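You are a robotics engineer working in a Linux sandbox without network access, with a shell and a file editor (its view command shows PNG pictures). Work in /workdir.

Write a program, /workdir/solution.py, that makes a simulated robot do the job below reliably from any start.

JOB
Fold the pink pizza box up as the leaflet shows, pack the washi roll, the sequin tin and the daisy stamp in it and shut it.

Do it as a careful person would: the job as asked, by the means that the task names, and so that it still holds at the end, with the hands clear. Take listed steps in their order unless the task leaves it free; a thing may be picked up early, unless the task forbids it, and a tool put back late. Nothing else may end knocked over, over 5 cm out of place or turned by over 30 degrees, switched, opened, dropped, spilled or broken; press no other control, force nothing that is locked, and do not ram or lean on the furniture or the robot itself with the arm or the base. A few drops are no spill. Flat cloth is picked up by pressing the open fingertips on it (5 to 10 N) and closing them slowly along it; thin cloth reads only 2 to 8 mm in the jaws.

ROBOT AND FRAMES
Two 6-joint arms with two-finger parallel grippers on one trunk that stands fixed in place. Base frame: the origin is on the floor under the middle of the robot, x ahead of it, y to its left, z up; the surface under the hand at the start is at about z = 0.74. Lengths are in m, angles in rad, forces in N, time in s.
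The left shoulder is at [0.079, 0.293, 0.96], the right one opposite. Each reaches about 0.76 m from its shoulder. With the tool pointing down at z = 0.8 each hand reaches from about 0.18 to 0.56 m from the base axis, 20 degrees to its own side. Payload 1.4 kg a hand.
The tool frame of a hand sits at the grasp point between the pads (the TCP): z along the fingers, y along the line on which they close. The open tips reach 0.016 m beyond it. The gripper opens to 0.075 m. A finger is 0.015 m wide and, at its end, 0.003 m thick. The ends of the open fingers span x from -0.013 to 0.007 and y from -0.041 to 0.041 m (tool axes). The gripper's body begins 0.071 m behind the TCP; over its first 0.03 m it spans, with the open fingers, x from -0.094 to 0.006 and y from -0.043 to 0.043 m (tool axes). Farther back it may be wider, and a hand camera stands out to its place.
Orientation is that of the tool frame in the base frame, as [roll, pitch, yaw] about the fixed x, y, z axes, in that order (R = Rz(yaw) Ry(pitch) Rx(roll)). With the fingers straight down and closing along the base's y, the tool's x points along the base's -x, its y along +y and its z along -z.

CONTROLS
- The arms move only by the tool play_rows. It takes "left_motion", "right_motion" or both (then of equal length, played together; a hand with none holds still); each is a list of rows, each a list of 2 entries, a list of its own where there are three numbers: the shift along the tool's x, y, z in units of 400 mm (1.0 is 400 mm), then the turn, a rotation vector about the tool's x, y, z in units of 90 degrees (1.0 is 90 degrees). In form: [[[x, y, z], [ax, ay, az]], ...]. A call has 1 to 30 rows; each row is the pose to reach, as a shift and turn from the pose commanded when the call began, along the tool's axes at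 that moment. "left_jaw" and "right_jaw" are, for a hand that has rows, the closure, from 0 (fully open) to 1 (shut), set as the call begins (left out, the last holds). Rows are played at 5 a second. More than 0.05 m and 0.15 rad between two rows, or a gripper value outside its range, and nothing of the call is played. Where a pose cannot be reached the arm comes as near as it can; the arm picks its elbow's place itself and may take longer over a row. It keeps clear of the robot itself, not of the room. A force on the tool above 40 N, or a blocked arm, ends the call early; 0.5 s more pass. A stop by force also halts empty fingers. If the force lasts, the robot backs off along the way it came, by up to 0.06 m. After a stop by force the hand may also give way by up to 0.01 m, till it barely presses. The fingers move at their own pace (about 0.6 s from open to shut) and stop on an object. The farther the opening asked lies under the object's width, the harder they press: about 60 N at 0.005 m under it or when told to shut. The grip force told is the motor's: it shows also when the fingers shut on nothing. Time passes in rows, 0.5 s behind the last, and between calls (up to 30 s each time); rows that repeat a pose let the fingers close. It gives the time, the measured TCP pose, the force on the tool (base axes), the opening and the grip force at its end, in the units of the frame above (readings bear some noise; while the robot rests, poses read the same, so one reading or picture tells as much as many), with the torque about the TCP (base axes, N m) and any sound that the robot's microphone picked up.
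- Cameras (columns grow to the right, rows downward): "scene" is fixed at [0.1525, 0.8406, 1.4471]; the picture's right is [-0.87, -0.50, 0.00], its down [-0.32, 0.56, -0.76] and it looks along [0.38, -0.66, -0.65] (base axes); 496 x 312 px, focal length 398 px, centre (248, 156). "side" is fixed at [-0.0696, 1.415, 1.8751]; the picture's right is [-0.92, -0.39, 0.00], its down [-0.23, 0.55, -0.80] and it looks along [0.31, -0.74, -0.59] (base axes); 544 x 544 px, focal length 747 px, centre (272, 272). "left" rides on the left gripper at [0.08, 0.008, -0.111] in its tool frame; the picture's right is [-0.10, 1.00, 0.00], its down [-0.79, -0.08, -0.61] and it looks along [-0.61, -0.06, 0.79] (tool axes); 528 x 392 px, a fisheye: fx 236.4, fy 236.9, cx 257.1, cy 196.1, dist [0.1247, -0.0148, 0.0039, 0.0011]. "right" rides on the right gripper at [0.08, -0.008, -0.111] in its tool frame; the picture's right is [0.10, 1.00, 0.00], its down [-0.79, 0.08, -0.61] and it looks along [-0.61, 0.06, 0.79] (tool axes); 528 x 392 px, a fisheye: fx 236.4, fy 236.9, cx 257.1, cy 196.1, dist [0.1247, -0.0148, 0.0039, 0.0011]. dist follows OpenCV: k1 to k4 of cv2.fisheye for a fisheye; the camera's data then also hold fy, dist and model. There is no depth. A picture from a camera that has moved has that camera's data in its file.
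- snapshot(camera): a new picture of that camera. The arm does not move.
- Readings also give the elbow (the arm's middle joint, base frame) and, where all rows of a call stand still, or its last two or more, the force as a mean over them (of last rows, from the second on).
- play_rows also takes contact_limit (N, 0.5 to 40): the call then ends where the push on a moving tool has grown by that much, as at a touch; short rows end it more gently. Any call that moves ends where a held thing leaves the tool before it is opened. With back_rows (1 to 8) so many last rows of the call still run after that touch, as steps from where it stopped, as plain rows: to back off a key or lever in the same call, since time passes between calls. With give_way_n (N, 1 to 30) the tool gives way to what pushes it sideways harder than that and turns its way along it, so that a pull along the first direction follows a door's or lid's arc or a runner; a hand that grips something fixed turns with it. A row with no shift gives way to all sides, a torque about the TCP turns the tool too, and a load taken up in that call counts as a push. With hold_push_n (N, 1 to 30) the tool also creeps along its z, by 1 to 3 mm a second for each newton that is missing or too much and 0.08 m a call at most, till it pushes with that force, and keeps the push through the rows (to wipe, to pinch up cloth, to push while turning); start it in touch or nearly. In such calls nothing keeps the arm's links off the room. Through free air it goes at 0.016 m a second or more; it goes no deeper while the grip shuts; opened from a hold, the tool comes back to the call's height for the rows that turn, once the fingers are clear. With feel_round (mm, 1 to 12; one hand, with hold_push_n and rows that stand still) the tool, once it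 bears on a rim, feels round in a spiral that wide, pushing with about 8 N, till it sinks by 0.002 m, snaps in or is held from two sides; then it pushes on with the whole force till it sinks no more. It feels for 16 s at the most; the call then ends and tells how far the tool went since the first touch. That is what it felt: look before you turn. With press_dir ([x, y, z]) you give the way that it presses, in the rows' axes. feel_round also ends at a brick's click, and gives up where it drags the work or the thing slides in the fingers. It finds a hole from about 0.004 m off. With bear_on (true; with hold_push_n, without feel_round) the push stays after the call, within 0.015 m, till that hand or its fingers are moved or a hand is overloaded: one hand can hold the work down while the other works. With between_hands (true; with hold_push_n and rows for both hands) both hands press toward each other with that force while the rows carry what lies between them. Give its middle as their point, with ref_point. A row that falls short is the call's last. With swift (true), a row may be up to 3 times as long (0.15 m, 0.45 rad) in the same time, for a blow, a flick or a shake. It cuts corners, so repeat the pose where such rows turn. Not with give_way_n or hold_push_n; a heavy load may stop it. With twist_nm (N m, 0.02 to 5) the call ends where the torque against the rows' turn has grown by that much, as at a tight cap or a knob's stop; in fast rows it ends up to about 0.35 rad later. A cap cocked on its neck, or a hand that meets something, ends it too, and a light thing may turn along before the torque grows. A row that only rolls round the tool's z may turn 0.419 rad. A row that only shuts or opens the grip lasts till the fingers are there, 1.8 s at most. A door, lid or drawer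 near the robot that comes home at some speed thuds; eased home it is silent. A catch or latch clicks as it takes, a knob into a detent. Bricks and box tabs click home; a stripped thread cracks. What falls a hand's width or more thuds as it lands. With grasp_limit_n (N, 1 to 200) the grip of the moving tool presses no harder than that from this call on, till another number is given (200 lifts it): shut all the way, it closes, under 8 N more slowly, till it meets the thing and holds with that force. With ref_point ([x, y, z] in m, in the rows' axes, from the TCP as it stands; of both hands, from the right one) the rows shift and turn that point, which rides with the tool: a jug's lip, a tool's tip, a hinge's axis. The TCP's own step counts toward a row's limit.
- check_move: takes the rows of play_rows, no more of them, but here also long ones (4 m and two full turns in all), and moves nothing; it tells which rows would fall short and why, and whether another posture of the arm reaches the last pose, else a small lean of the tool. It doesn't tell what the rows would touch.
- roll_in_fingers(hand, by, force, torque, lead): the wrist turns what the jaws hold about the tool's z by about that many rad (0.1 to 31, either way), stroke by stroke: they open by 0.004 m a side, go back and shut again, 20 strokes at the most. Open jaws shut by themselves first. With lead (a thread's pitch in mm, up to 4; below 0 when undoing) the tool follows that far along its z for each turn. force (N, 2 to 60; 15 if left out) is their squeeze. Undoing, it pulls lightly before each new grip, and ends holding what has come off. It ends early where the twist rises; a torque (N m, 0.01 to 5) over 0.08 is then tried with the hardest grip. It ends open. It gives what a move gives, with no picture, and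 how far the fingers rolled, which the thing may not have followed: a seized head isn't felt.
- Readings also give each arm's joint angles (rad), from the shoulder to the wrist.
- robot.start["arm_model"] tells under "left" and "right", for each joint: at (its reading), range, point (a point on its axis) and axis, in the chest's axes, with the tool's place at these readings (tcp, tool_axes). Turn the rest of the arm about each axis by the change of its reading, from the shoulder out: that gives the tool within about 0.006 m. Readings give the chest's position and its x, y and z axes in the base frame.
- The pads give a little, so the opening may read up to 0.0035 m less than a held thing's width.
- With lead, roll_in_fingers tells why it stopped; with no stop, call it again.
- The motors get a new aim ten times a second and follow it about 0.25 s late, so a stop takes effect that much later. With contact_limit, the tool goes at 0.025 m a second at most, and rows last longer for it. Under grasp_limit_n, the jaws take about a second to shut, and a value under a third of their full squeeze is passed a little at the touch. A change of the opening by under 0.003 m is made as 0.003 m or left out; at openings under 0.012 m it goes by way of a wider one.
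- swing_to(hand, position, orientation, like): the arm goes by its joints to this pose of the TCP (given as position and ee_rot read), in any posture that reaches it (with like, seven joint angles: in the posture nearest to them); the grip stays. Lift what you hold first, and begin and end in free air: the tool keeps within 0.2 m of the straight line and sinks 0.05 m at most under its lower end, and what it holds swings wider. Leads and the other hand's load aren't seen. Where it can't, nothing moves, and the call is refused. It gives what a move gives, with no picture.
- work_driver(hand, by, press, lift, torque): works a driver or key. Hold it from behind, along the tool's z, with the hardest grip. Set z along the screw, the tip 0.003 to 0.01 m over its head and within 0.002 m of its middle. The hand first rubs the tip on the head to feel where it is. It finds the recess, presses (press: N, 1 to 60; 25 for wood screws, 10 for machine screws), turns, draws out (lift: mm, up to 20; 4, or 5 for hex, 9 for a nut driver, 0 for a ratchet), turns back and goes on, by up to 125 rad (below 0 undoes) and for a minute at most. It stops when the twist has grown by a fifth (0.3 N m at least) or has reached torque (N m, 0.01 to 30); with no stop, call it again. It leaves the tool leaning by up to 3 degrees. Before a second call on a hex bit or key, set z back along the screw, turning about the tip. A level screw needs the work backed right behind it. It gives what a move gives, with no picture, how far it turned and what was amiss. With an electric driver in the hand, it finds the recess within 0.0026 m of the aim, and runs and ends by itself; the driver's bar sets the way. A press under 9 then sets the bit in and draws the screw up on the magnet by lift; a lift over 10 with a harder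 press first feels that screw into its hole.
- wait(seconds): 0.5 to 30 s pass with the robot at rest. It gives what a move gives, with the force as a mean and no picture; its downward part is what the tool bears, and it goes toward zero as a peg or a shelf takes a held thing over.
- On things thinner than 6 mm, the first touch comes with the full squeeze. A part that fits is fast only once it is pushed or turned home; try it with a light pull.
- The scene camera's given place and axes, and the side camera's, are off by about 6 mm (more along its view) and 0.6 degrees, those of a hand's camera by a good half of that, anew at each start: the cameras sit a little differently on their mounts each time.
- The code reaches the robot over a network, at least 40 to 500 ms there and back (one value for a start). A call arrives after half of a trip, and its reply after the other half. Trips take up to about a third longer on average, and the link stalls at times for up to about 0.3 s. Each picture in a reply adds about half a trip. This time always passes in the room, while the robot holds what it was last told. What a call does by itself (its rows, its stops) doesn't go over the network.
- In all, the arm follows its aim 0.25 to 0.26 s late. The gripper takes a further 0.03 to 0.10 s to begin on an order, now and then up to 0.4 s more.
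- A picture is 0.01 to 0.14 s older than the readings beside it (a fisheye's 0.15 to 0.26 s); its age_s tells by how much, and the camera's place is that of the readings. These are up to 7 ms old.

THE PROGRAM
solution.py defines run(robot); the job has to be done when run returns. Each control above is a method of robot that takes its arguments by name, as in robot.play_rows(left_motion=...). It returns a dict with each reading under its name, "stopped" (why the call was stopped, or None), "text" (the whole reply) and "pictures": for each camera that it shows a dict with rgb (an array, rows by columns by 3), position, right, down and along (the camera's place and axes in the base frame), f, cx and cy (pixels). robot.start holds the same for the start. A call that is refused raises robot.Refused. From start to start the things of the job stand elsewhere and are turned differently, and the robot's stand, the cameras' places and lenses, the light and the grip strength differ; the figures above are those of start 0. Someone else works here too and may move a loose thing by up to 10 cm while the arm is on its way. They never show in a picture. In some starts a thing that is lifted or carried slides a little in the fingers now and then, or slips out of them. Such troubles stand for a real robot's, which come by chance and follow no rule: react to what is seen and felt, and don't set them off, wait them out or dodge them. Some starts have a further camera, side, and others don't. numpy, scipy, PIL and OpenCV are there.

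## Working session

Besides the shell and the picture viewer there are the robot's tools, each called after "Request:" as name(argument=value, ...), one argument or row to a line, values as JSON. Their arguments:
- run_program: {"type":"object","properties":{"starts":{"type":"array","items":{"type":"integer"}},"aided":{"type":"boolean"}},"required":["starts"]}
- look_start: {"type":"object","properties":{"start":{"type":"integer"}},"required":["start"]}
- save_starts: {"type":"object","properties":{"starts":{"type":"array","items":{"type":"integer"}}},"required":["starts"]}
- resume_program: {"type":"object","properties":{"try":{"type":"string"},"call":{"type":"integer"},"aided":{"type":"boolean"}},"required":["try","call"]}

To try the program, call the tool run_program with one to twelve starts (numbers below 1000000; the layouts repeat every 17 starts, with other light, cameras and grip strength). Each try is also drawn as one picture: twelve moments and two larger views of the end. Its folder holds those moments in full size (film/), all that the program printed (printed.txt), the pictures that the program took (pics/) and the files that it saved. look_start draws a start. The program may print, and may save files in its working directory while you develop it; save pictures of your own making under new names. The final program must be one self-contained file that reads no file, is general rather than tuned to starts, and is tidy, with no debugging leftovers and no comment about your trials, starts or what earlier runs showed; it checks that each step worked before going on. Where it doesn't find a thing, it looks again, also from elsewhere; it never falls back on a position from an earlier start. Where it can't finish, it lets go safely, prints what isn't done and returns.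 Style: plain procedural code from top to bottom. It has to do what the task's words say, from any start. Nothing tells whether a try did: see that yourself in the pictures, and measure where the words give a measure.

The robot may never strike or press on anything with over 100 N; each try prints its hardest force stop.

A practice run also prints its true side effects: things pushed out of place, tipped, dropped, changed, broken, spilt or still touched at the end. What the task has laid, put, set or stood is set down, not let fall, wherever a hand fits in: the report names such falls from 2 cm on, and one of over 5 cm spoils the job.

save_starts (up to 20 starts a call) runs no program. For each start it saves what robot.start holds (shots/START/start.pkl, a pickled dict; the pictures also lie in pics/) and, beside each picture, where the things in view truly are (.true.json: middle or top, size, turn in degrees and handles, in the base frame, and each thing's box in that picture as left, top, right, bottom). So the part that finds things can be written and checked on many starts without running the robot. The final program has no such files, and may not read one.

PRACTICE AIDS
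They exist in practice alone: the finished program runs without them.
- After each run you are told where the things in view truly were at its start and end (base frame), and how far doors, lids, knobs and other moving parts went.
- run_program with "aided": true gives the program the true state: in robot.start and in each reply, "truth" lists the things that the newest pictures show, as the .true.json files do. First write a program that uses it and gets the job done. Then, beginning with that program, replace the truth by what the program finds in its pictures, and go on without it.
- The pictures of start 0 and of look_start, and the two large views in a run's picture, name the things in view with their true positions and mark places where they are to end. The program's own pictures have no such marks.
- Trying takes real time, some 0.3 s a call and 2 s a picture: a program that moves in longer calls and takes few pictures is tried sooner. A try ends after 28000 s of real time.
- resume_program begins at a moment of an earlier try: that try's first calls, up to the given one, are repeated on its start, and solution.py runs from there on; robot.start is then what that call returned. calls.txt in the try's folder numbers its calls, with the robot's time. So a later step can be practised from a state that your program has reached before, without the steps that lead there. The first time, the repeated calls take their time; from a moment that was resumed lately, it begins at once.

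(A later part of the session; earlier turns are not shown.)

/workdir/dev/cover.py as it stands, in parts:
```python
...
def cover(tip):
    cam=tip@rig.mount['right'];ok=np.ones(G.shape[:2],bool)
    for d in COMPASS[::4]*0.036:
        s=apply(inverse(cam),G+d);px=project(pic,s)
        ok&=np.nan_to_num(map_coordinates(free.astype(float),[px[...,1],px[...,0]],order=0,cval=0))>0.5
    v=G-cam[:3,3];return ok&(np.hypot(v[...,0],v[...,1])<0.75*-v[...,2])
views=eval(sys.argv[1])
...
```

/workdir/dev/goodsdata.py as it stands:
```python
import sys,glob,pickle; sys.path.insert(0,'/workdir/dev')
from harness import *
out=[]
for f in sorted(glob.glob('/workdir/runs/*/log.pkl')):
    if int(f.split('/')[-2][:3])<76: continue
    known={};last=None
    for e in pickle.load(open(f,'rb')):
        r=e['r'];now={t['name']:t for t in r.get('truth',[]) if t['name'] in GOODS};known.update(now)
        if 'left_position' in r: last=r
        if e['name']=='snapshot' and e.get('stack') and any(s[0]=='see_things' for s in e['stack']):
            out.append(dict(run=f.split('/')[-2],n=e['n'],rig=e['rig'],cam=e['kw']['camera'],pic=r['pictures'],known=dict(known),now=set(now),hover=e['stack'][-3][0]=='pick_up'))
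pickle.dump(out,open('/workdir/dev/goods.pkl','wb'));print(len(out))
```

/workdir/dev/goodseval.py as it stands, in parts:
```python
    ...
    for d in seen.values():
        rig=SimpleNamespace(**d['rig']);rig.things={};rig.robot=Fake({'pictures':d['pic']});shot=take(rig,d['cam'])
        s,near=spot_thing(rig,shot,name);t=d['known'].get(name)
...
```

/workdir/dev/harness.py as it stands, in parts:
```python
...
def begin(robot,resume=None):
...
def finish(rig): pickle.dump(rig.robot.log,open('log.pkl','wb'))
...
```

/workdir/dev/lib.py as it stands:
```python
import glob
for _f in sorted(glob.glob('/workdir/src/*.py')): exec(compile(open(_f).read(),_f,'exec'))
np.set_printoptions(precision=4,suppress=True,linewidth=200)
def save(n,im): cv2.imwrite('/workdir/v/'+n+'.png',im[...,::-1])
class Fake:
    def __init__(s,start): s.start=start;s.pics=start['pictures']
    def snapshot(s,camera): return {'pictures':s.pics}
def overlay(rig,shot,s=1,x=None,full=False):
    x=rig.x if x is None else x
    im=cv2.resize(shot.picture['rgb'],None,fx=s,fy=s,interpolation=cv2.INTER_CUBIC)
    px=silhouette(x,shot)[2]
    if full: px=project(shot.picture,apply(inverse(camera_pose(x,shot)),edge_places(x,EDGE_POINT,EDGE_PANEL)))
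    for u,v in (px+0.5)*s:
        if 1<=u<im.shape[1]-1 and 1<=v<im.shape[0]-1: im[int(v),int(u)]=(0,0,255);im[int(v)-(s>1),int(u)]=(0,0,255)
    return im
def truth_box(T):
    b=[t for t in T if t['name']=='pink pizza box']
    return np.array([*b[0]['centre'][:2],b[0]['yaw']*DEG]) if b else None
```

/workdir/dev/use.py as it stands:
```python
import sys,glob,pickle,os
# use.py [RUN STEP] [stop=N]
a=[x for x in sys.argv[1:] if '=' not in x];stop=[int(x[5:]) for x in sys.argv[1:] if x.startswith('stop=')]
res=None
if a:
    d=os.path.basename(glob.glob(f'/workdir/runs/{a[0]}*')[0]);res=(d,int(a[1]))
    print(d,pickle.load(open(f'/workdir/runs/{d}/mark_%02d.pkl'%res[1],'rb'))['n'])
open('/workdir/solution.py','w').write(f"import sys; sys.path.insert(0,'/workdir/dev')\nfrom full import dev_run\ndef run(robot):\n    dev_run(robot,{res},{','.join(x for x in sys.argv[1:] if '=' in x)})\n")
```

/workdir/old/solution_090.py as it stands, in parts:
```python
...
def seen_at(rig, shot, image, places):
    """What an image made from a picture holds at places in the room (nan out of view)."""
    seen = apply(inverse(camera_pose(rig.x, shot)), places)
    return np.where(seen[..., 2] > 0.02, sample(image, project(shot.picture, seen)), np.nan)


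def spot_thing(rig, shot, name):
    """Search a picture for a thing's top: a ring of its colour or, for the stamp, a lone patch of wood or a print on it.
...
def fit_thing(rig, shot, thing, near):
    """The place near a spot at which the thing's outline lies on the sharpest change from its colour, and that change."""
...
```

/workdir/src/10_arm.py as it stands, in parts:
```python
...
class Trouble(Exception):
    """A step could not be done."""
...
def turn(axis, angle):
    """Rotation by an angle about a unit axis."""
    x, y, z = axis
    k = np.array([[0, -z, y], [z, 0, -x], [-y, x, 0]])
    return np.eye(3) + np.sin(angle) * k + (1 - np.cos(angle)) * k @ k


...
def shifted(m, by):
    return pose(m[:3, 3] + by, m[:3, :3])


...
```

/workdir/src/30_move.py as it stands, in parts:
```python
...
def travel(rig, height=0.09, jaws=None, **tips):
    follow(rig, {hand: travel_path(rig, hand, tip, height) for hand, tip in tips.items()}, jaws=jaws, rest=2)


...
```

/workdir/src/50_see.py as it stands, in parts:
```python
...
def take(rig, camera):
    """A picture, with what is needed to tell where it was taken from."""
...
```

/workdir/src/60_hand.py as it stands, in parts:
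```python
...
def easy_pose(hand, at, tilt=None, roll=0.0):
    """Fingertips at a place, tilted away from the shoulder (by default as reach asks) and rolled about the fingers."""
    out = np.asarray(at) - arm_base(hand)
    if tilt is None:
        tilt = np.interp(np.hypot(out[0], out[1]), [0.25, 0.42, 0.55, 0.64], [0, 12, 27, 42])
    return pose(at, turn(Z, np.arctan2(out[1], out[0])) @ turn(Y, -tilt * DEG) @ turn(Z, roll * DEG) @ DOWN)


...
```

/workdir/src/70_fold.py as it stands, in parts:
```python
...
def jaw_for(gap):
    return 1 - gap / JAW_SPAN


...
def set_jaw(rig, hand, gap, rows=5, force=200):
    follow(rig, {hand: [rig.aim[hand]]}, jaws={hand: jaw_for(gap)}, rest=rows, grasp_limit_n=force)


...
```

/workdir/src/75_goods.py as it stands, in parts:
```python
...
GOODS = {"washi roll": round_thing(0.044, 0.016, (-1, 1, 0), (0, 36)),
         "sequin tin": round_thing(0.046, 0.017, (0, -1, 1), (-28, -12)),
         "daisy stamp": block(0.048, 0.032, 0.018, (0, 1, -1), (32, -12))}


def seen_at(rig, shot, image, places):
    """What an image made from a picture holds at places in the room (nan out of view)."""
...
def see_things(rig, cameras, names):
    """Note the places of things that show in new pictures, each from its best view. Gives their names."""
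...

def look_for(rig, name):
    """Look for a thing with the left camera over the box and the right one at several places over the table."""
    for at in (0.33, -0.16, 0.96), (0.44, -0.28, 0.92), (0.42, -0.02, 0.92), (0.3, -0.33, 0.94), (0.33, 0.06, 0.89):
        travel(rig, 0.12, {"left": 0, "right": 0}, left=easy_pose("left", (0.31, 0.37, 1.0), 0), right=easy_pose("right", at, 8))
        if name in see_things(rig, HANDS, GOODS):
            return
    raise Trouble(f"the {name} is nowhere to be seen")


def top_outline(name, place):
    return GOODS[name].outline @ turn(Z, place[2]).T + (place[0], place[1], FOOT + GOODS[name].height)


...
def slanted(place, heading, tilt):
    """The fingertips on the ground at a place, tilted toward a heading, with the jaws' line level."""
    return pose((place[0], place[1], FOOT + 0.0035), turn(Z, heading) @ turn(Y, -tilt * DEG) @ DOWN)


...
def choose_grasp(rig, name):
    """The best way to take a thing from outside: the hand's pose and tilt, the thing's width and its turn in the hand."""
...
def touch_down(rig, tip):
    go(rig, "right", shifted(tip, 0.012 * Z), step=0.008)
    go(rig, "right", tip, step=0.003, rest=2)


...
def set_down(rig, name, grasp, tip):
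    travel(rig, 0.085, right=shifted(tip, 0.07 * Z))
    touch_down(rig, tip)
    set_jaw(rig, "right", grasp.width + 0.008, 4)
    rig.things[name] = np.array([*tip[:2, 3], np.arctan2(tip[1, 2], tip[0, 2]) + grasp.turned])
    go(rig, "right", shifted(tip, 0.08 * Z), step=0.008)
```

```bash
cd /workdir && python3 dev/cover.py "[((0.33, -0.16, 0.98),8), ((0.26, -0.27, 0.98),-8), ((0.48, -0.24, 0.96),20), ((0.47, -0.06, 0.96),22), ((0.29,-0.07,0.97),-5),((0.39, -0.32, 0.98),8), ((0.33, 0.06, 0.89),8)]"; sed -i "s/rig=SimpleNamespace(\*\*d\['rig'\]);rig.things={}/rig=SimpleNamespace(**d['rig']);rig.clicks=0;rig.things={}/" dev/goodseval.py; python3 dev/goodsdata.py; time python3 dev/goodseval.py wa,se,da 2>&1 | cut -c1-420
```

```text
(0.33, -0.16, 0.98) 8 room 0.26 211 minx 0.215 miny -0.317
(0.26, -0.27, 0.98) -8 room 0.04 252 minx 0.173 miny -0.341
(0.48, -0.24, 0.96) 20 room 0.49 92 minx 0.331 miny -0.327
(0.47, -0.06, 0.96) 22 room 0.40 77 minx 0.335 miny -0.259
(0.29, -0.07, 0.97) -5 room 0.01 251 minx 0.216 miny -0.246
(0.39, -0.32, 0.98) 8 room 0.24 177 minx 0.264 miny -0.381
(0.33, 0.06, 0.89) 8 room 0.33 92 minx 0.245 miny -0.180
      y from .12 to -.44
0.70 . . . . . . . . . . . . . . . . . . . . . . . . . . . . .
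0.68 . . . . . . . . . . . . . . . . . . . . . . . . . . . . .
0.66 . . . . . . . . . . . . . . . . . . . . . . . . . . . . .
0.64 . . . . . . . . . . . . . . . . . . . . . . . . . . . . .
0.62 . . . . . . . . . . . . . . . . . . . . . . . . . . . . .
0.60 . . . . . . . . . . . . . . . . . . . . . . . . . . . . .
0.58 . . . . . . . . . . 1 1 1 1 1 1 . 1 1 1 1 1 . . . . . . .
0.56 . . . . . . . . 1 1 1 1 1 1 2 2 2 2 1 1 1 1 1 1 1 . . . .
0.54 . . . . . . 1 1 1 1 1 1 1 2 2 2 1 1 1 1 2 2 2 2 2 2 . . .
0.52 . . . . . 1 1 1 1 1 1 1 2 2 1 1 1 2 2 2 2 2 2 2 2 2 2 2 .
0.50 . . . . 1 1 1 1 1 1 1 3 2 2 2 3 3 3 3 2 2 2 2 2 2 2 2 2 1
0.48 . . . 1 1 1 1 1 1 1 2 2 3 3 4 4 4 4 4 3 3 3 1 1 1 1 1 1 1
0.46 . . . 1 1 2 2 2 2 1 2 2 3 4 4 4 4 5 4 4 3 3 2 2 1 1 1 1 1
0.44 . . . 2 3 3 3 2 1 3 3 2 4 4 5 4 4 4 4 4 4 3 2 2 2 1 1 1 1
0.42 . . 2 3 3 3 3 2 2 3 2 3 3 3 4 4 4 4 4 4 4 4 2 2 2 2 1 1 2
0.40 . 1 3 3 3 3 2 3 3 2 2 3 3 3 4 4 4 4 4 4 4 4 3 2 2 2 2 2 2
0.38 1 2 3 3 3 2 3 3 3 2 2 3 3 3 4 4 4 4 4 4 4 4 2 2 2 2 1 2 2
0.36 1 2 3 3 2 2 3 3 2 2 3 3 3 3 3 4 4 4 4 4 4 3 3 1 1 1 2 2 2
0.34 1 2 3 2 2 3 3 2 2 2 3 3 3 3 3 4 4 4 4 4 3 2 2 2 1 1 2 2 2
0.32 1 1 2 2 2 3 3 2 2 3 4 3 3 3 4 4 3 3 3 1 1 1 1 1 1 1 1 1 1
0.30 1 1 1 1 2 3 2 2 3 3 4 3 3 3 3 3 3 2 1 1 1 1 1 1 1 1 1 1 1
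0.28 1 1 1 1 3 2 2 2 3 3 3 3 3 3 3 3 2 1 1 1 1 1 1 1 1 1 1 1 1
0.26 1 1 1 2 3 2 2 2 3 3 3 3 3 3 2 2 1 1 1 1 1 1 1 1 1 1 1 1 1
0.24 1 1 2 2 2 2 2 3 3 3 3 3 3 2 2 1 1 1 1 1 1 1 1 1 1 1 1 1 1
0.22 2 2 2 2 2 2 2 3 3 3 3 3 2 2 1 1 1 1 1 1 1 1 1 1 1 1 1 1 1
0.20 2 2 2 1 1 2 2 3 3 3 2 2 2 1 1 1 1 1 1 1 1 1 1 1 1 1 1 1 1
0.18 2 2 2 1 1 2 2 3 3 2 2 2 1 1 1 1 1 1 1 1 1 1 1 1 1 1 1 1 1
0.16 2 2 2 1 1 2 2 3 2 2 2 2 1 1 1 1 1 1 1 1 1 1 1 1 1 1 . . .
541
Still running in the background as job /tmp/bash_jobs.1000/2f66a4520daa (pid 10859).
```

```bash
cd /workdir && grep -l "left the tool" runs/*/trace.txt; grep -h -A3 "left the tool" runs/0[789]*/trace.txt | cut -c1-330 | head -20; cat /tmp/bash_jobs.1000/2f66a4520daa/stdout | tail -22
```

```text
runs/080_start1/trace.txt
runs/080_start9/trace.txt
   [465] ['stopped: stopped in row 8 (right hand): the held thing left the tool; the commanded pose is now the measured one', 'stopped in row 8 (right hand): the held thing left the tool; the commanded pose is now the measured one']
Tried to pack the washi roll, but a move ended early: stopped in row 8 (right hand): the held thing left the tool; the commanded pose is now the measured one.
[498 1242s] #14 pack the washi roll: Lfe=90 Lbe=86 Rbe=83 fw=90 top=78 bw=32 lid=12 Lw=89 Rw=90 flap=61 box 347,163,12 est+3-2-0 wa(-2,38,11 e+4-3) se(10,-341,12 e-1-7) da(85,-344,13 e+1-7)
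      fits l87r60 s66s76l62r50 l81r56
[518 1283s] #15 pack the sequin tin: Lfe=90 Lbe=86 Rbe=83 fw=90 top=78 bw=32 lid=12 Lw=89 Rw=90 flap=61 box 348,164,12 est+3-3-0 wa(-3,38,11 e+4-3) se(-30,-5,11 e+5-3) da(85,-344,13 e-0-8)
--
   [127] ['stopped: stopped in row 10 (right hand): the held thing left the tool; the commanded pose is now the measured one', 'stopped in row 10 (right hand): the held thing left the tool; the commanded pose is now the measured one']
Tried to fold the right side up, but a move ended early: stopped in row 10 (right hand): the held thing left the tool; the commanded pose is now the measured one.
[179 445s] #3 fold the right side up: Ls=84 Rs=84 Rfe=-8 Rbe=-8 box 354,221,-89 est+0-4-0
      fits r74 s69s59l74r51s91s75l90r76 r72 s63s70l59r51s85s83l80r87 r71 l87r41 l79r76
[208 521s] #4 fold the left front ear in: Ls=85 Rs=84 Lfe=77 Rfe=-8 Rbe=-8 box 402,357,-143 est+0+1-1
0.56 . . . . . . . . 1 1 1 1 1 1 2 2 2 2 1 1 1 1 1 1 1 . . . .
0.54 . . . . . . 1 1 1 1 1 1 1 2 2 2 1 1 1 1 2 2 2 2 2 2 . . .
0.52 . . . . . 1 1 1 1 1 1 1 2 2 1 1 1 2 2 2 2 2 2 2 2 2 2 2 .
0.50 . . . . 1 1 1 1 1 1 1 3 2 2 2 3 3 3 3 2 2 2 2 2 2 2 2 2 1
0.48 . . . 1 1 1 1 1 1 1 2 2 3 3 4 4 4 4 4 3 3 3 1 1 1 1 1 1 1
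0.46 . . . 1 1 2 2 2 2 1 2 2 3 4 4 4 4 5 4 4 3 3 2 2 1 1 1 1 1
0.44 . . . 2 3 3 3 2 1 3 3 2 4 4 5 4 4 4 4 4 4 3 2 2 2 1 1 1 1
0.42 . . 2 3 3 3 3 2 2 3 2 3 3 3 4 4 4 4 4 4 4 4 2 2 2 2 1 1 2
0.40 . 1 3 3 3 3 2 3 3 2 2 3 3 3 4 4 4 4 4 4 4 4 3 2 2 2 2 2 2
0.38 1 2 3 3 3 2 3 3 3 2 2 3 3 3 4 4 4 4 4 4 4 4 2 2 2 2 1 2 2
0.36 1 2 3 3 2 2 3 3 2 2 3 3 3 3 3 4 4 4 4 4 4 3 3 1 1 1 2 2 2
0.34 1 2 3 2 2 3 3 2 2 2 3 3 3 3 3 4 4 4 4 4 3 2 2 2 1 1 2 2 2
0.32 1 1 2 2 2 3 3 2 2 3 4 3 3 3 4 4 3 3 3 1 1 1 1 1 1 1 1 1 1
0.30 1 1 1 1 2 3 2 2 3 3 4 3 3 3 3 3 3 2 1 1 1 1 1 1 1 1 1 1 1
0.28 1 1 1 1 3 2 2 2 3 3 3 3 3 3 3 3 2 1 1 1 1 1 1 1 1 1 1 1 1
0.26 1 1 1 2 3 2 2 2 3 3 3 3 3 3 2 2 1 1 1 1 1 1 1 1 1 1 1 1 1
0.24 1 1 2 2 2 2 2 3 3 3 3 3 3 2 2 1 1 1 1 1 1 1 1 1 1 1 1 1 1
0.22 2 2 2 2 2 2 2 3 3 3 3 3 2 2 1 1 1 1 1 1 1 1 1 1 1 1 1 1 1
0.20 2 2 2 1 1 2 2 3 3 3 2 2 2 1 1 1 1 1 1 1 1 1 1 1 1 1 1 1 1
0.18 2 2 2 1 1 2 2 3 3 2 2 2 1 1 1 1 1 1 1 1 1 1 1 1 1 1 1 1 1
0.16 2 2 2 1 1 2 2 3 2 2 2 2 1 1 1 1 1 1 1 1 1 1 1 1 1 1 . . .
541
```

```bash
cd /workdir && python3 - <<'E'
import pickle,numpy as np
L=pickle.load(open('/workdir/runs/080_start1/log.pkl','rb'))
for e in L:
    if 461<=e['n']<=470:
        r=e['r'];t=[t for t in r.get('truth',[]) if t['name']=='washi roll']
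        print(e['n'],[s[0] for s in e['stack']][2:5],r.get('right_position'),r.get('right_finger_gap'),r.get('right_gripper_force'),t and (t[0]['centre'],t[0].get('tilt')),r.get('heard'))
E
```

```text
461 ['pack', 'pick_up', 'go'] [0.3445, -0.1262, 0.8059] 0.0598 0.0 ([0.357, -0.138, 0.752], 0) None
462 ['pack', 'pick_up', 'touch_down'] [0.3445, -0.1256, 0.7826] 0.0598 0.2 ([0.357, -0.138, 0.752], 0) None
463 ['pack', 'pick_up', 'touch_down'] [0.3457, -0.1242, 0.7715] 0.0598 0.2 ([0.357, -0.137, 0.752], 0) None
464 ['pack', 'pick_up', 'set_jaw'] [0.3453, -0.1239, 0.771] 0.0421 10.5 ([0.353, -0.13, 0.752], 0) None
465 ['pack', 'travel', 'follow'] [0.3742, -0.0661, 0.8721] 0.0176 0.1 ([0.355, -0.124, 0.752], 0) None
466 ['set_jaw', 'follow', 'play'] [0.3742, -0.066, 0.8722] 0.0 0.0 ([0.355, -0.124, 0.752], 0) None
467 ['go', 'follow', 'play'] [0.3742, -0.066, 0.8722] 0.0 0.1 ([0.355, -0.124, 0.752], 0) None
468 ['set_jaw', 'follow', 'play'] [0.3735, -0.0655, 0.8701] 0.0299 0.0 ([0.355, -0.124, 0.752], 0) None
469 ['go', 'follow', 'play'] [0.3609, -0.0804, 0.9079] 0.0299 0.0 ([0.355, -0.124, 0.752], 0) None
470 ['go', 'follow', 'play'] [0.3614, -0.0808, 0.9081] 0.0299 0.1 ([0.355, -0.124, 0.752], 0) None
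```

```bash
cd /workdir && tail -5 /tmp/bash_jobs.1000/2f66a4520daa/stdout | cut -c1-400; kill -- -$(cat /tmp/bash_jobs.1000/2f66a4520daa/pid); top -bn1 | head -12; python3 - <<'E'
import sys,time,pickle; sys.path.insert(0,'/workdir/dev')
from harness import *
D=pickle.load(open('/workdir/dev/goods.pkl','rb'));d=D[-1]
rig=SimpleNamespace(**d['rig']);rig.clicks=0;rig.robot=Fake({'pictures':d['pic']})
t=time.time();shot=take(rig,d['cam']);print(time.time()-t)
for n in GOODS:
    t=time.time();s,near=spot_thing(rig,shot,n);print(n,time.time()-t);t=time.time();fit_thing(rig,shot,GOODS[n],near);print(time.time()-t)
E
```

```text
0.22 2 2 2 2 2 2 2 3 3 3 3 3 2 2 1 1 1 1 1 1 1 1 1 1 1 1 1 1 1
0.20 2 2 2 1 1 2 2 3 3 3 2 2 2 1 1 1 1 1 1 1 1 1 1 1 1 1 1 1 1
0.18 2 2 2 1 1 2 2 3 3 2 2 2 1 1 1 1 1 1 1 1 1 1 1 1 1 1 1 1 1
0.16 2 2 2 1 1 2 2 3 2 2 2 2 1 1 1 1 1 1 1 1 1 1 1 1 1 1 . . .
541
top - 02:10:32 up 13:16,  0 users,  load average: 1.00, 1.02, 1.13
Tasks: 81 total, 1 running, 78 sleep, 0 d-sleep, 0 stopped, 2 zombie
%Cpu(s):  0.0 us,  4.7 sy,  0.0 ni, 93.0 id,  2.3 wa,  0.0 hi,  0.0 si,  0.0 st 
MiB Mem :   3984.7 total,   3559.1 free,    384.5 used,    280.2 buff/cache     
MiB Swap:      0.0 total,      0.0 free,      0.0 used.   3600.2 avail Mem 

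  PID USER      PR  NI    VIRT    RES    SHR S  %CPU  %MEM     TIME+ COMMAND
  443 root      20   0   35676  20768   5552 S   4.9   0.5   6:57.08 python3.13
    1 root      10 -10   68120  14284  10076 S   0.0   0.4   3:31.55 process_a+
    2 root      20   0       0      0      0 S   0.0   0.0   0:00.02 kthreadd
    3 root      20   0       0      0      0 S   0.0   0.0   0:00.00 pool_work+
    4 root       0 -20       0      0      0 I   0.0   0.0   0:00.00 kworker/R+
0.01842522621154785
washi roll 0.16982436180114746
0.046544790267944336
sequin tin 0.11255574226379395
0.04720568656921387
daisy stamp 0.13477301597595215
0.6938793659210205
```

```bash
cd /workdir && sed -i 's/<0.75\*-v/<1.15*-v/' dev/cover.py && python3 dev/cover.py "[((0.33, -0.16, 0.97),8), ((0.26, -0.28, 0.95),-6), ((0.47, -0.25, 0.95),12), ((0.46, -0.07, 0.94),14), ((0.28,-0.09,0.94),-3),((0.37, -0.33, 0.96),6), ((0.33, 0.06, 0.89),8)]"
```

```text
(0.33, -0.16, 0.97) 8 room 0.30 409 minx 0.215 miny -0.317
(0.26, -0.28, 0.95) -6 room 0.19 345 minx 0.167 miny -0.343
(0.47, -0.25, 0.95) 12 room 0.33 312 minx 0.336 miny -0.327
(0.46, -0.07, 0.94) 14 room 0.28 280 minx 0.337 miny -0.249
(0.28, -0.09, 0.94) -3 room 0.21 335 minx 0.201 miny -0.269
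(0.37, -0.33, 0.96) 6 room 0.30 315 minx 0.249 miny -0.394
(0.33, 0.06, 0.89) 8 room 0.33 146 minx 0.245 miny -0.180
      y from .12 to -.44
0.70 . . . . . . . . . . . . 1 1 1 1 1 1 1 1 1 . . . . . . . .
0.68 . . . . . . . 1 . . . . 1 2 2 2 2 2 2 1 1 . . . . . 1 1 .
0.66 . . . . . 1 1 1 . . 1 1 1 2 2 2 2 2 2 2 2 1 . . . 1 1 1 1
0.64 . . . 1 1 1 1 1 . . 1 1 1 2 2 2 2 2 2 3 3 3 3 1 1 2 2 1 1
0.62 . . 1 1 1 1 1 1 2 1 1 2 1 2 2 2 2 2 3 4 3 3 3 3 2 2 2 2 1
0.60 . 1 1 1 1 1 1 2 2 2 2 2 2 2 2 2 2 2 3 4 4 4 4 4 2 2 2 2 1
0.58 . 1 1 1 1 1 2 2 3 3 3 3 4 3 3 3 3 3 4 4 4 4 4 3 3 3 2 1 1
0.56 . . 1 1 1 2 4 4 4 4 3 4 5 4 3 3 4 5 5 6 6 6 4 3 3 3 3 2 1
0.54 . 1 2 2 2 4 4 4 4 4 5 5 6 5 5 4 4 5 5 6 6 6 4 3 3 3 3 2 2
0.52 1 1 1 3 4 4 4 4 4 5 5 5 6 5 5 4 4 5 5 5 5 5 4 4 4 3 3 2 2
0.50 1 1 2 3 5 4 4 4 5 5 5 5 5 5 6 6 5 4 5 5 5 5 4 4 4 4 3 2 3
0.48 1 2 2 3 4 5 4 5 5 5 5 5 5 5 6 5 5 5 5 5 5 5 4 4 4 4 3 3 3
0.46 2 2 2 3 4 4 4 5 5 5 5 5 4 4 4 5 5 5 5 5 5 5 4 4 4 3 3 3 3
0.44 3 2 2 4 4 4 6 5 5 5 5 4 3 4 4 5 5 5 5 5 5 5 3 3 3 2 2 2 2
0.42 3 3 3 4 4 5 5 6 5 5 3 3 3 4 4 5 5 5 4 4 4 4 4 3 3 2 2 2 2
0.40 4 3 3 4 4 6 7 6 6 3 3 3 4 4 4 4 4 4 4 4 4 4 4 3 3 2 2 2 2
0.38 4 4 4 5 5 7 7 7 5 4 4 4 3 3 3 3 4 4 4 4 4 4 4 2 2 2 1 1 2
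0.36 3 4 4 4 5 7 7 6 5 5 3 3 3 3 3 3 4 4 4 4 4 4 3 1 1 1 1 2 2
0.34 3 3 4 4 5 6 5 4 4 4 4 3 3 3 3 4 4 4 4 4 4 2 2 1 1 2 2 2 2
0.32 3 3 3 4 5 5 5 4 4 4 4 4 3 3 4 3 4 4 4 3 2 2 2 2 1 2 2 2 2
0.30 3 3 3 4 3 4 3 4 4 4 4 4 4 4 3 4 4 2 1 1 1 1 1 1 1 1 1 1 1
0.28 3 3 3 3 3 3 3 3 3 4 4 4 3 3 3 3 2 1 1 1 1 1 1 1 1 1 1 1 1
0.26 2 2 2 3 4 3 3 3 3 3 3 3 3 3 2 2 1 1 1 1 1 1 1 1 1 1 1 1 1
0.24 2 2 3 3 3 3 3 3 3 3 3 3 3 2 2 1 1 1 1 1 1 1 1 1 1 1 1 1 1
0.22 3 3 4 4 3 3 3 3 3 3 3 3 2 2 1 1 1 1 1 1 1 1 1 1 1 1 1 1 1
0.20 3 3 4 3 3 3 3 3 3 3 2 2 2 2 1 1 1 1 1 1 1 1 1 1 1 1 1 1 1
0.18 3 3 4 3 3 3 3 3 3 2 2 2 2 1 1 1 1 1 1 1 1 1 1 1 1 1 1 1 1
0.16 3 3 4 3 3 3 3 3 2 2 2 2 1 1 1 1 1 1 1 1 1 1 . . . . . . .
```

```bash
cd /workdir && python3 dev/cover.py "[((0.33, -0.16, 0.97),8), ((0.26, -0.3, 0.95),-5), ((0.47, -0.25, 0.95),12), ((0.46, -0.07, 0.94),14), ((0.28,-0.06,0.94),-2),((0.37, -0.33, 0.96),6),((0.25, -0.2, 0.94),-8), ((0.33, 0.06, 0.89),8)]" | head -8; python3 - <<'E'
def sub(f,a,b):
    s=open(f).read();assert s.count(a)==1,(f,a,s.count(a));open(f,'w').write(s.replace(a,b))
s=open('/workdir/src/75_goods.py').read()
a=s.index('def look_for');b=s.index('def top_outline')
s=s[:a]+'''def look_for(rig, name):
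    """Look for a thing with the left camera over the box and the right one from view to view, the nearest first."""
    near = rig.things.get(name, VIEWS[0])[:2]
    for *at, tilt in sorted(VIEWS, key=lambda view: np.hypot(view[0] - near[0], view[1] - near[1])):
        travel(rig, 0.12, {"left": 0, "right": 0}, left=easy_pose("left", (0.31, 0.37, 1.0), 0), right=easy_pose("right", at, tilt))
        if name in see_things(rig, HANDS, GOODS):
            return
    raise Trouble(f"the {name} is nowhere to be seen")


'''+s[b:]
s=s.replace('''(32, -12))}
''','''(32, -12))}
VIEWS = [(0.33, -0.16, 0.97, 8), (0.26, -0.3, 0.95, -5), (0.25, -0.2, 0.94, -8), (0.28, -0.06, 0.94, -2),
         (0.37, -0.33, 0.96, 6), (0.47, -0.25, 0.95, 12), (0.46, -0.07, 0.94, 14), (0.33, 0.06, 0.89, 8)]
''')
open('/workdir/src/75_goods.py','w').write(s)
E
cat > dev/bare.py <<'E'
import sys; sys.path.insert(0,'/workdir/dev')
import full,lib,pickle,glob
from harness import *
def go_bare(robot,resume,name,places):
    rig=begin(robot,resume)
    def truly():
        for cam in ('right','scene'):
            lib.take(rig,cam)
            for t in rig.robot.truth:
                if t['name']==name: return t
    try:
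        for x,y,drop in places:
            travel(rig,0.12,{'right':0},right=easy_pose('right',(0.33,-0.1,0.97),8))
            t=truly();print(t['centre'],t['yaw'],t.get('tilt'));rig.things={name:np.array([*t['centre'][:2],t['yaw']*DEG])}
            g=choose_grasp(rig,name)
            travel(rig,0.085,{'right':jaw_for(g.width+0.022)},right=shifted(g.tip,0.05*Z));see_things(rig,['right'],[name])
            touch_down(rig,g.tip);set_jaw(rig,'right',0,8,15)
            tip=slanted((x,y),np.arctan2(y+0.3,x-0.06)+0.3,g.tilt)
            set_down(rig,name,g,shifted(tip,(drop-0.002)*Z));see_things(rig,['right'],[name])
            for *at,tilt in sorted(VIEWS,key=lambda v:np.hypot(v[0]-x,v[1]-y))[:4]:
                travel(rig,0.12,{'right':0},right=easy_pose('right',at,tilt));see_things(rig,['right'],[name])
        t=truly();print(t['centre'],t['yaw'],t.get('tilt'))
    finally: finish(rig)
E
python3 dev/use.py 092_start24 15; cat > solution.py <<'E'
import sys; sys.path.insert(0,'/workdir/dev')
from bare import go_bare
def run(robot): go_bare(robot,('092_start24','15'),'daisy stamp',[(0.47,-0.02,0),(0.46,-0.24,0),(0.33,-0.01,0.08),(0.5,-0.12,0.08)])
E
```

```text
(0.33, -0.16, 0.97) 8 room 0.30 409 minx 0.215 miny -0.317
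(0.26, -0.3, 0.95) -5 room 0.20 342 minx 0.164 miny -0.360
(0.47, -0.25, 0.95) 12 room 0.33 312 minx 0.336 miny -0.327
(0.46, -0.07, 0.94) 14 room 0.28 280 minx 0.337 miny -0.249
(0.28, -0.06, 0.94) -2 room 0.19 309 minx 0.203 miny -0.252
(0.37, -0.33, 0.96) 6 room 0.30 315 minx 0.249 miny -0.394
(0.25, -0.2, 0.94) -8 room 0.20 347 minx 0.170 miny -0.324
(0.33, 0.06, 0.89) 8 room 0.33 146 minx 0.245 miny -0.180
092_start24 383
```

Request:
resume_program(
  try="092_start24",
  call=383,
  aided=true,
)

```text
start 24: the program ran to its end; ended at 1214 s after 85 calls; force stops 0; side effects: swap stamp was dropped, not set down; daisy stamp was let fall 7 cm into its place; picture: runs/093_start24/film.png
truly, at the start (base frame, m): pink pizza box middle [0.382, 0.184, 0.741], turned -71.0 degrees; washi roll middle [0.404, -0.13, 0.752], turned 86.0 degrees; pink pizza box inside top [0.384, 0.185, 0.743], turned -71.0 degrees; sequin tin middle [0.334, -0.101, 0.752], turned 98.0 degrees; daisy stamp middle [0.261, -0.116, 0.753], turned 78.0 degrees; pink pizza box front wall middle [0.294, 0.154, 0.741], turned to -0.0 degrees (shut 90.0, open 0.0); pink pizza box wall top middle [0.269, 0.145, 0.741], turned to -0.0 degrees (shut 90.0, open 0.0); pink pizza box right front ear middle [0.326, 0.058, 0.741], turned to -0.0 degrees (shut 90.0, open 0.0); pink pizza box inner wall middle [0.243, 0.136, 0.741], turned to 0.0 degrees (shut 90.0, open 0.0); pink pizza box right side middle [0.416, 0.089, 0.741], turned to -0.0 degrees (shut 90.0, open 0.0); goods tray middle [0.333, -0.113, 0.746], turned 86.0 degrees; pink pizza box left front ear middle [0.26, 0.248, 0.741], turned to -0.0 degrees (shut 90.0, open 0.0); pink pizza box left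 side middle [0.349, 0.279, 0.741], turned to -0.0 degrees (shut 90.0, open 0.0); pink pizza box back wall middle [0.471, 0.215, 0.741], turned to -0.0 degrees (shut 90.0, open 0.0); pink pizza box right back ear middle [0.503, 0.12, 0.741], turned to 0.0 degrees (shut 90.0, open 0.0); pink pizza box left back ear middle [0.437, 0.31, 0.741], turned to 0.0 degrees (shut 90.0, open 0.0)
truly, at the end (base frame, m): pink pizza box middle [0.345, 0.147, 0.741], turned 11.0 degrees; washi roll middle [0.336, 0.185, 0.751], turned 162.0 degrees; pink pizza box inside top [0.345, 0.149, 0.743], turned 11.0 degrees; sequin tin middle [0.322, 0.136, 0.751], turned 180.0 degrees; daisy stamp middle [0.502, -0.12, 0.749], turned 37.0 degrees; pink pizza box lid flap middle [0.306, 0.357, 0.857], turned to 64.8 degrees (shut 90.0, open 0.0); pink pizza box right lid wing middle [0.387, 0.313, 0.82], turned to 90.1 degrees (shut 90.0, open 0.0); pink pizza box left lid wing middle [0.245, 0.286, 0.82], turned to 88.7 degrees (shut 90.0, open 0.0); pink pizza box lid middle [0.315, 0.307, 0.803], turned to 0.2 degrees (shut 90.0, open 0.0); goods tray middle [0.339, -0.114, 0.746], turned 86.0 degrees; pink pizza box wall top middle [0.358, 0.082, 0.79], turned to 87.0 degrees (shut 90.0, open 0.0); pink pizza box left front ear middle [0.311, 0.073, 0.766], turned to 89.6 degrees (shut 90.0, open 0.0); pink pizza box front wall middle [0.358, 0.079, 0.766], turned to 89.4 degrees (shut 90.0, open 0.0); pink pizza box inner wall middle [0.357, 0.086, 0.766], turned to 92.1 degrees (shut 90.0, open 0.0); pink pizza box left side middle [0.27, 0.133, 0.766], turned to 89.1 degrees (shut 90.0, open 0.0); pink pizza box right front ear middle [0.405, 0.091, 0.766], turned to 89.6 degrees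 (shut 90.0, open 0.0)
truly, parts that move: pink pizza box front wall turns from 90 (shut) to 0 (open) degrees: -0 at the start, -0 to 91 on the way, 89.4 at the end; pink pizza box wall top turns from 90 (shut) to 0 (open) degrees: -0 at the start, -0.3 to 97.4 on the way, 87 at the end; pink pizza box right front ear turns from 90 (shut) to 0 (open) degrees: -0 at the start, -12.6 to 147.4 on the way, 89.6 at the end; pink pizza box inner wall turns from 90 (shut) to 0 (open) degrees: 0 at the start, 0 to 106.9 on the way, 92.1 at the end; pink pizza box right side turns from 90 (shut) to 0 (open) degrees: -0 at the start, -0.1 to 142.4 on the way, 89.1 at the end; pink pizza box left front ear turns from 90 (shut) to 0 (open) degrees: -0 at the start, -11.8 to 149.1 on the way, 89.6 at the end; pink pizza box left side turns from 90 (shut) to 0 (open) degrees: -0 at the start, -0 to 142 on the way, 89.1 at the end; pink pizza box back wall turns from 90 (shut) to 0 (open) degrees: -0 at the start, -0.8 to 83.7 on the way, 33.1 at the end
[0.265, -0.117, 0.753] 78.0 0
[0.469, -0.023, 0.749] 49.0 0
[0.457, -0.242, 0.749] 25.0 0
[0.329, -0.002, 0.749] 65.0 0
[0.502, -0.12, 0.749] 37.0 0
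```

```bash
cd /workdir && cat > dev/crops.py <<'E'
import sys,glob,pickle; sys.path.insert(0,'/workdir/dev')
from harness import *
from PIL import Image
def load(runs):
    out=[]
    for f in sorted(sum([glob.glob(f'/workdir/runs/{r}*/log.pkl') for r in runs],[])):
        known={}
        for e in pickle.load(open(f,'rb')):
            r=e['r'];now={t['name']:t for t in r.get('truth',[]) if t['name'] in GOODS};known.update(now)
            if e['name']=='snapshot' and e.get('stack') and any(s[0]=='see_things' for s in e['stack']):
                out.append(dict(run=f.split('/')[-2],n=e['n'],rig={k:e['rig'][k] for k in('x','reply','heading','push','mount','aim')},cam=e['kw']['camera'],pic=r['pictures'],known=dict(known),now=set(now),hover=e['stack'][-3][0]=='pick_up'))
                out[-1]['rig']['reply']={k:v for k,v in out[-1]['rig']['reply'].items() if k not in('pictures','truth')}
    return out
def shot_of(d):
    rig=SimpleNamespace(**d['rig']);rig.clicks=0;rig.things={};rig.robot=Fake({'pictures':d['pic']});return rig,take(rig,d['cam'])
def crop(d,name,at=None):
    rig,shot=shot_of(d);c=np.array(d['known'][name]['centre'][:2]) if at is None else at
    g=np.mgrid[0.05:-0.05:-0.001,0.05:-0.05:-0.001,:1].transpose(1,2,3,0)[:,:,0]+(*c,FOOT+0.016)
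    return np.nan_to_num(np.stack([seen_at(rig,shot,shot.rgb[...,k],g) for k in range(3)],-1)).clip(0,255).astype(np.uint8)
def sheet(ims,cols=8,scale=1.5):
    W=Image.new('RGB',(100*cols,100*((len(ims)+cols-1)//cols)))
    for i,m in enumerate(ims): W.paste(Image.fromarray(m),(i%cols*100,i//cols*100))
    W.resize((int(W.width*scale),int(W.height*scale)),Image.BICUBIC).save('/workdir/v/a.png')
if __name__=='__main__':
    sheet([crop(d,sys.argv[1]) for d in load(sys.argv[2:]) if sys.argv[1] in d['now']],6,1.8)
E
python3 dev/crops.py "daisy stamp" 093
```

```text
(no output)
```

View /workdir/v/a.png

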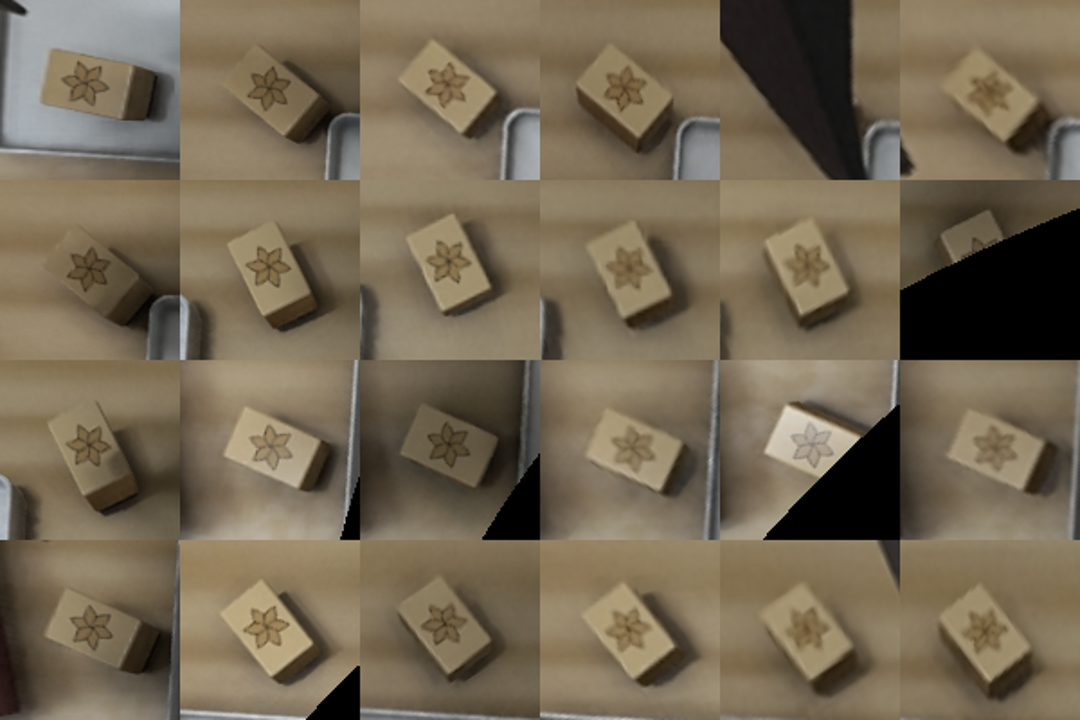

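```bash
cd /workdir && python3 - <<'E'
import sys; sys.path.insert(0,'/workdir/dev')
from crops import *
D=load(['093']);name='daisy stamp';tops=[]
for d in D:
    if name not in d['now']: continue
    rig,shot=shot_of(d);t=d['known'][name];s,near=spot_thing(rig,shot,name);p,f=fit_thing(rig,shot,GOODS[name],np.array(t['centre'][:2]))
    print(d['n'],'%.2f %3.0f | fit %.2f'%(s,np.linalg.norm(near-t['centre'][:2])*1e3,f),np.round((p[:2]-t['centre'][:2])*1e3),round((p[2]/DEG-t['yaw']+90)%180-90))
# mean top face
D=load(['092_start1','092_start21','092_start23','092_start25']);acc=[]
for d in D:
    if name in d['now'] and d['hover']:
        rig,shot=shot_of(d);t=d['known'][name];p,f=fit_thing(rig,shot,GOODS[name],np.array(t['centre'][:2]))
        if f<0.1: continue
        g=np.mgrid[-0.025:0.025:0.0005,-0.025:0.025:0.0005,:1].transpose(1,2,3,0)[:,:,0][...,[1,0,2]]@turn(Z,t['yaw']*DEG).T+(*p[:2],FOOT+0.018)
        acc.append(np.nan_to_num(np.stack([seen_at(rig,shot,shot.rgb[...,k],g) for k in range(3)],-1)).clip(0,255).astype(np.uint8))
sheet(acc[:6],6,2.2)
E
```

```text
387 0.48   9 | fit 0.07 [4. 2.] 1
396 0.34   4 | fit 0.02 [ 4. -2.] -7
398 0.27   6 | fit 0.02 [4. 5.] 5
400 0.41   4 | fit 0.02 [3. 3.] 2
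402 0.08 177 | fit 0.01 [ 10. -15.] 2
404 0.35   1 | fit 0.02 [ 2. -2.] -12
408 0.37   4 | fit 0.02 [ 1. -9.] -58
417 0.39   4 | fit 0.03 [4. 0.] -5
419 0.29   5 | fit 0.05 [7. 1.] 2
421 0.32   4 | fit 0.03 [4. 3.] 6
423 0.34   5 | fit 0.03 [7. 3.] 3
425 0.07  35 | fit 0.00 [11.  8.] -18
429 0.32   6 | fit 0.01 [ 5. -0.] 0
438 0.09 129 | fit 0.04 [ 3. -2.] -3
440 0.32   6 | fit 0.03 [  7. -14.] 20
442 0.17   3 | fit 0.03 [2. 1.] 3
444 0.05  51 | fit 0.00 [-2. 11.] -89
446 0.18   3 | fit 0.03 [ 2. -1.] -1
450 0.23   5 | fit 0.01 [-3. -9.] 19
459 0.30   4 | fit 0.02 [4. 1.] -5
461 0.31   7 | fit 0.01 [-16.  11.] -34
463 0.27   4 | fit 0.03 [2. 2.] 0
465 0.31   4 | fit 0.01 [3. 4.] 5
467 0.31   4 | fit 0.01 [5. 5.] 2Traceback (most recent call last):
  File "<stdin>", line 16, in <module>
  File "/workdir/dev/crops.py", line 23, in sheet
    W.resize((int(W.width*scale),int(W.height*scale)),Image.BICUBIC).save('/workdir/v/a.png')
    ~~~~~~~~^^^^^^^^^^^^^^^^^^^^^^^^^^^^^^^^^^^^^^^^^^^^^^^^^^^^^^^^
    im = self.im.resize(size, resample, box)
ValueError: height and width must be > 0
```

View /workdir/v/a.png

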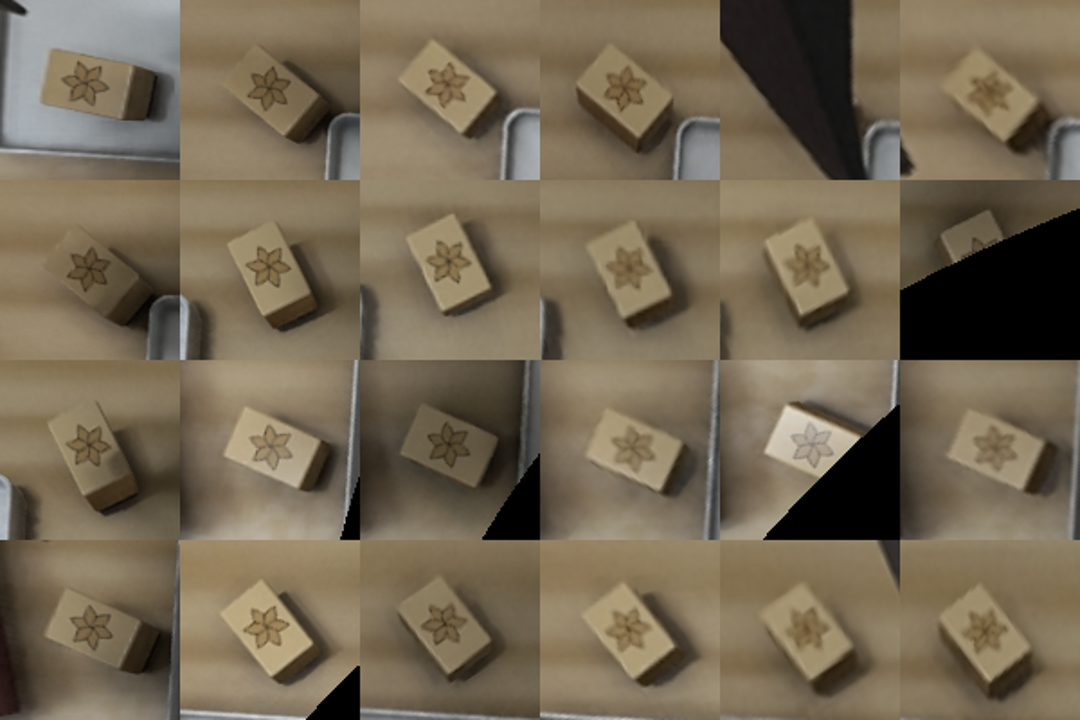

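```bash
cd /workdir && sed -i "s/hover=e\['stack'\]\[-3\]\[0\]=='pick_up'/hover=not any(s[0]=='look_for' for s in e['stack'])/" dev/crops.py && python3 - <<'E'
import sys; sys.path.insert(0,'/workdir/dev')
from crops import *
name='daisy stamp'
D=load(['08','092','093']);pickle.dump(D,open('dev/goods.pkl','wb'));print(len(D));acc=[]
for d in D:
    if name in d['now'] and d['hover'] and d['run']<'093' and d['run']>'092':
        rig,shot=shot_of(d);t=d['known'][name];p,f=fit_thing(rig,shot,GOODS[name],np.array(t['centre'][:2]))
        g=np.mgrid[-0.03:0.03:0.0006,-0.03:0.03:0.0006,:1].transpose(1,2,3,0)[:100,:100,0][...,[1,0,2]]@turn(Z,t['yaw']*DEG).T+(*p[:2],FOOT+0.018)
        acc.append(np.nan_to_num(np.stack([seen_at(rig,shot,shot.rgb[...,k],g) for k in range(3)],-1)).clip(0,255).astype(np.uint8))
sheet(acc[:10],5,2.2)
E
```

```text
512
```

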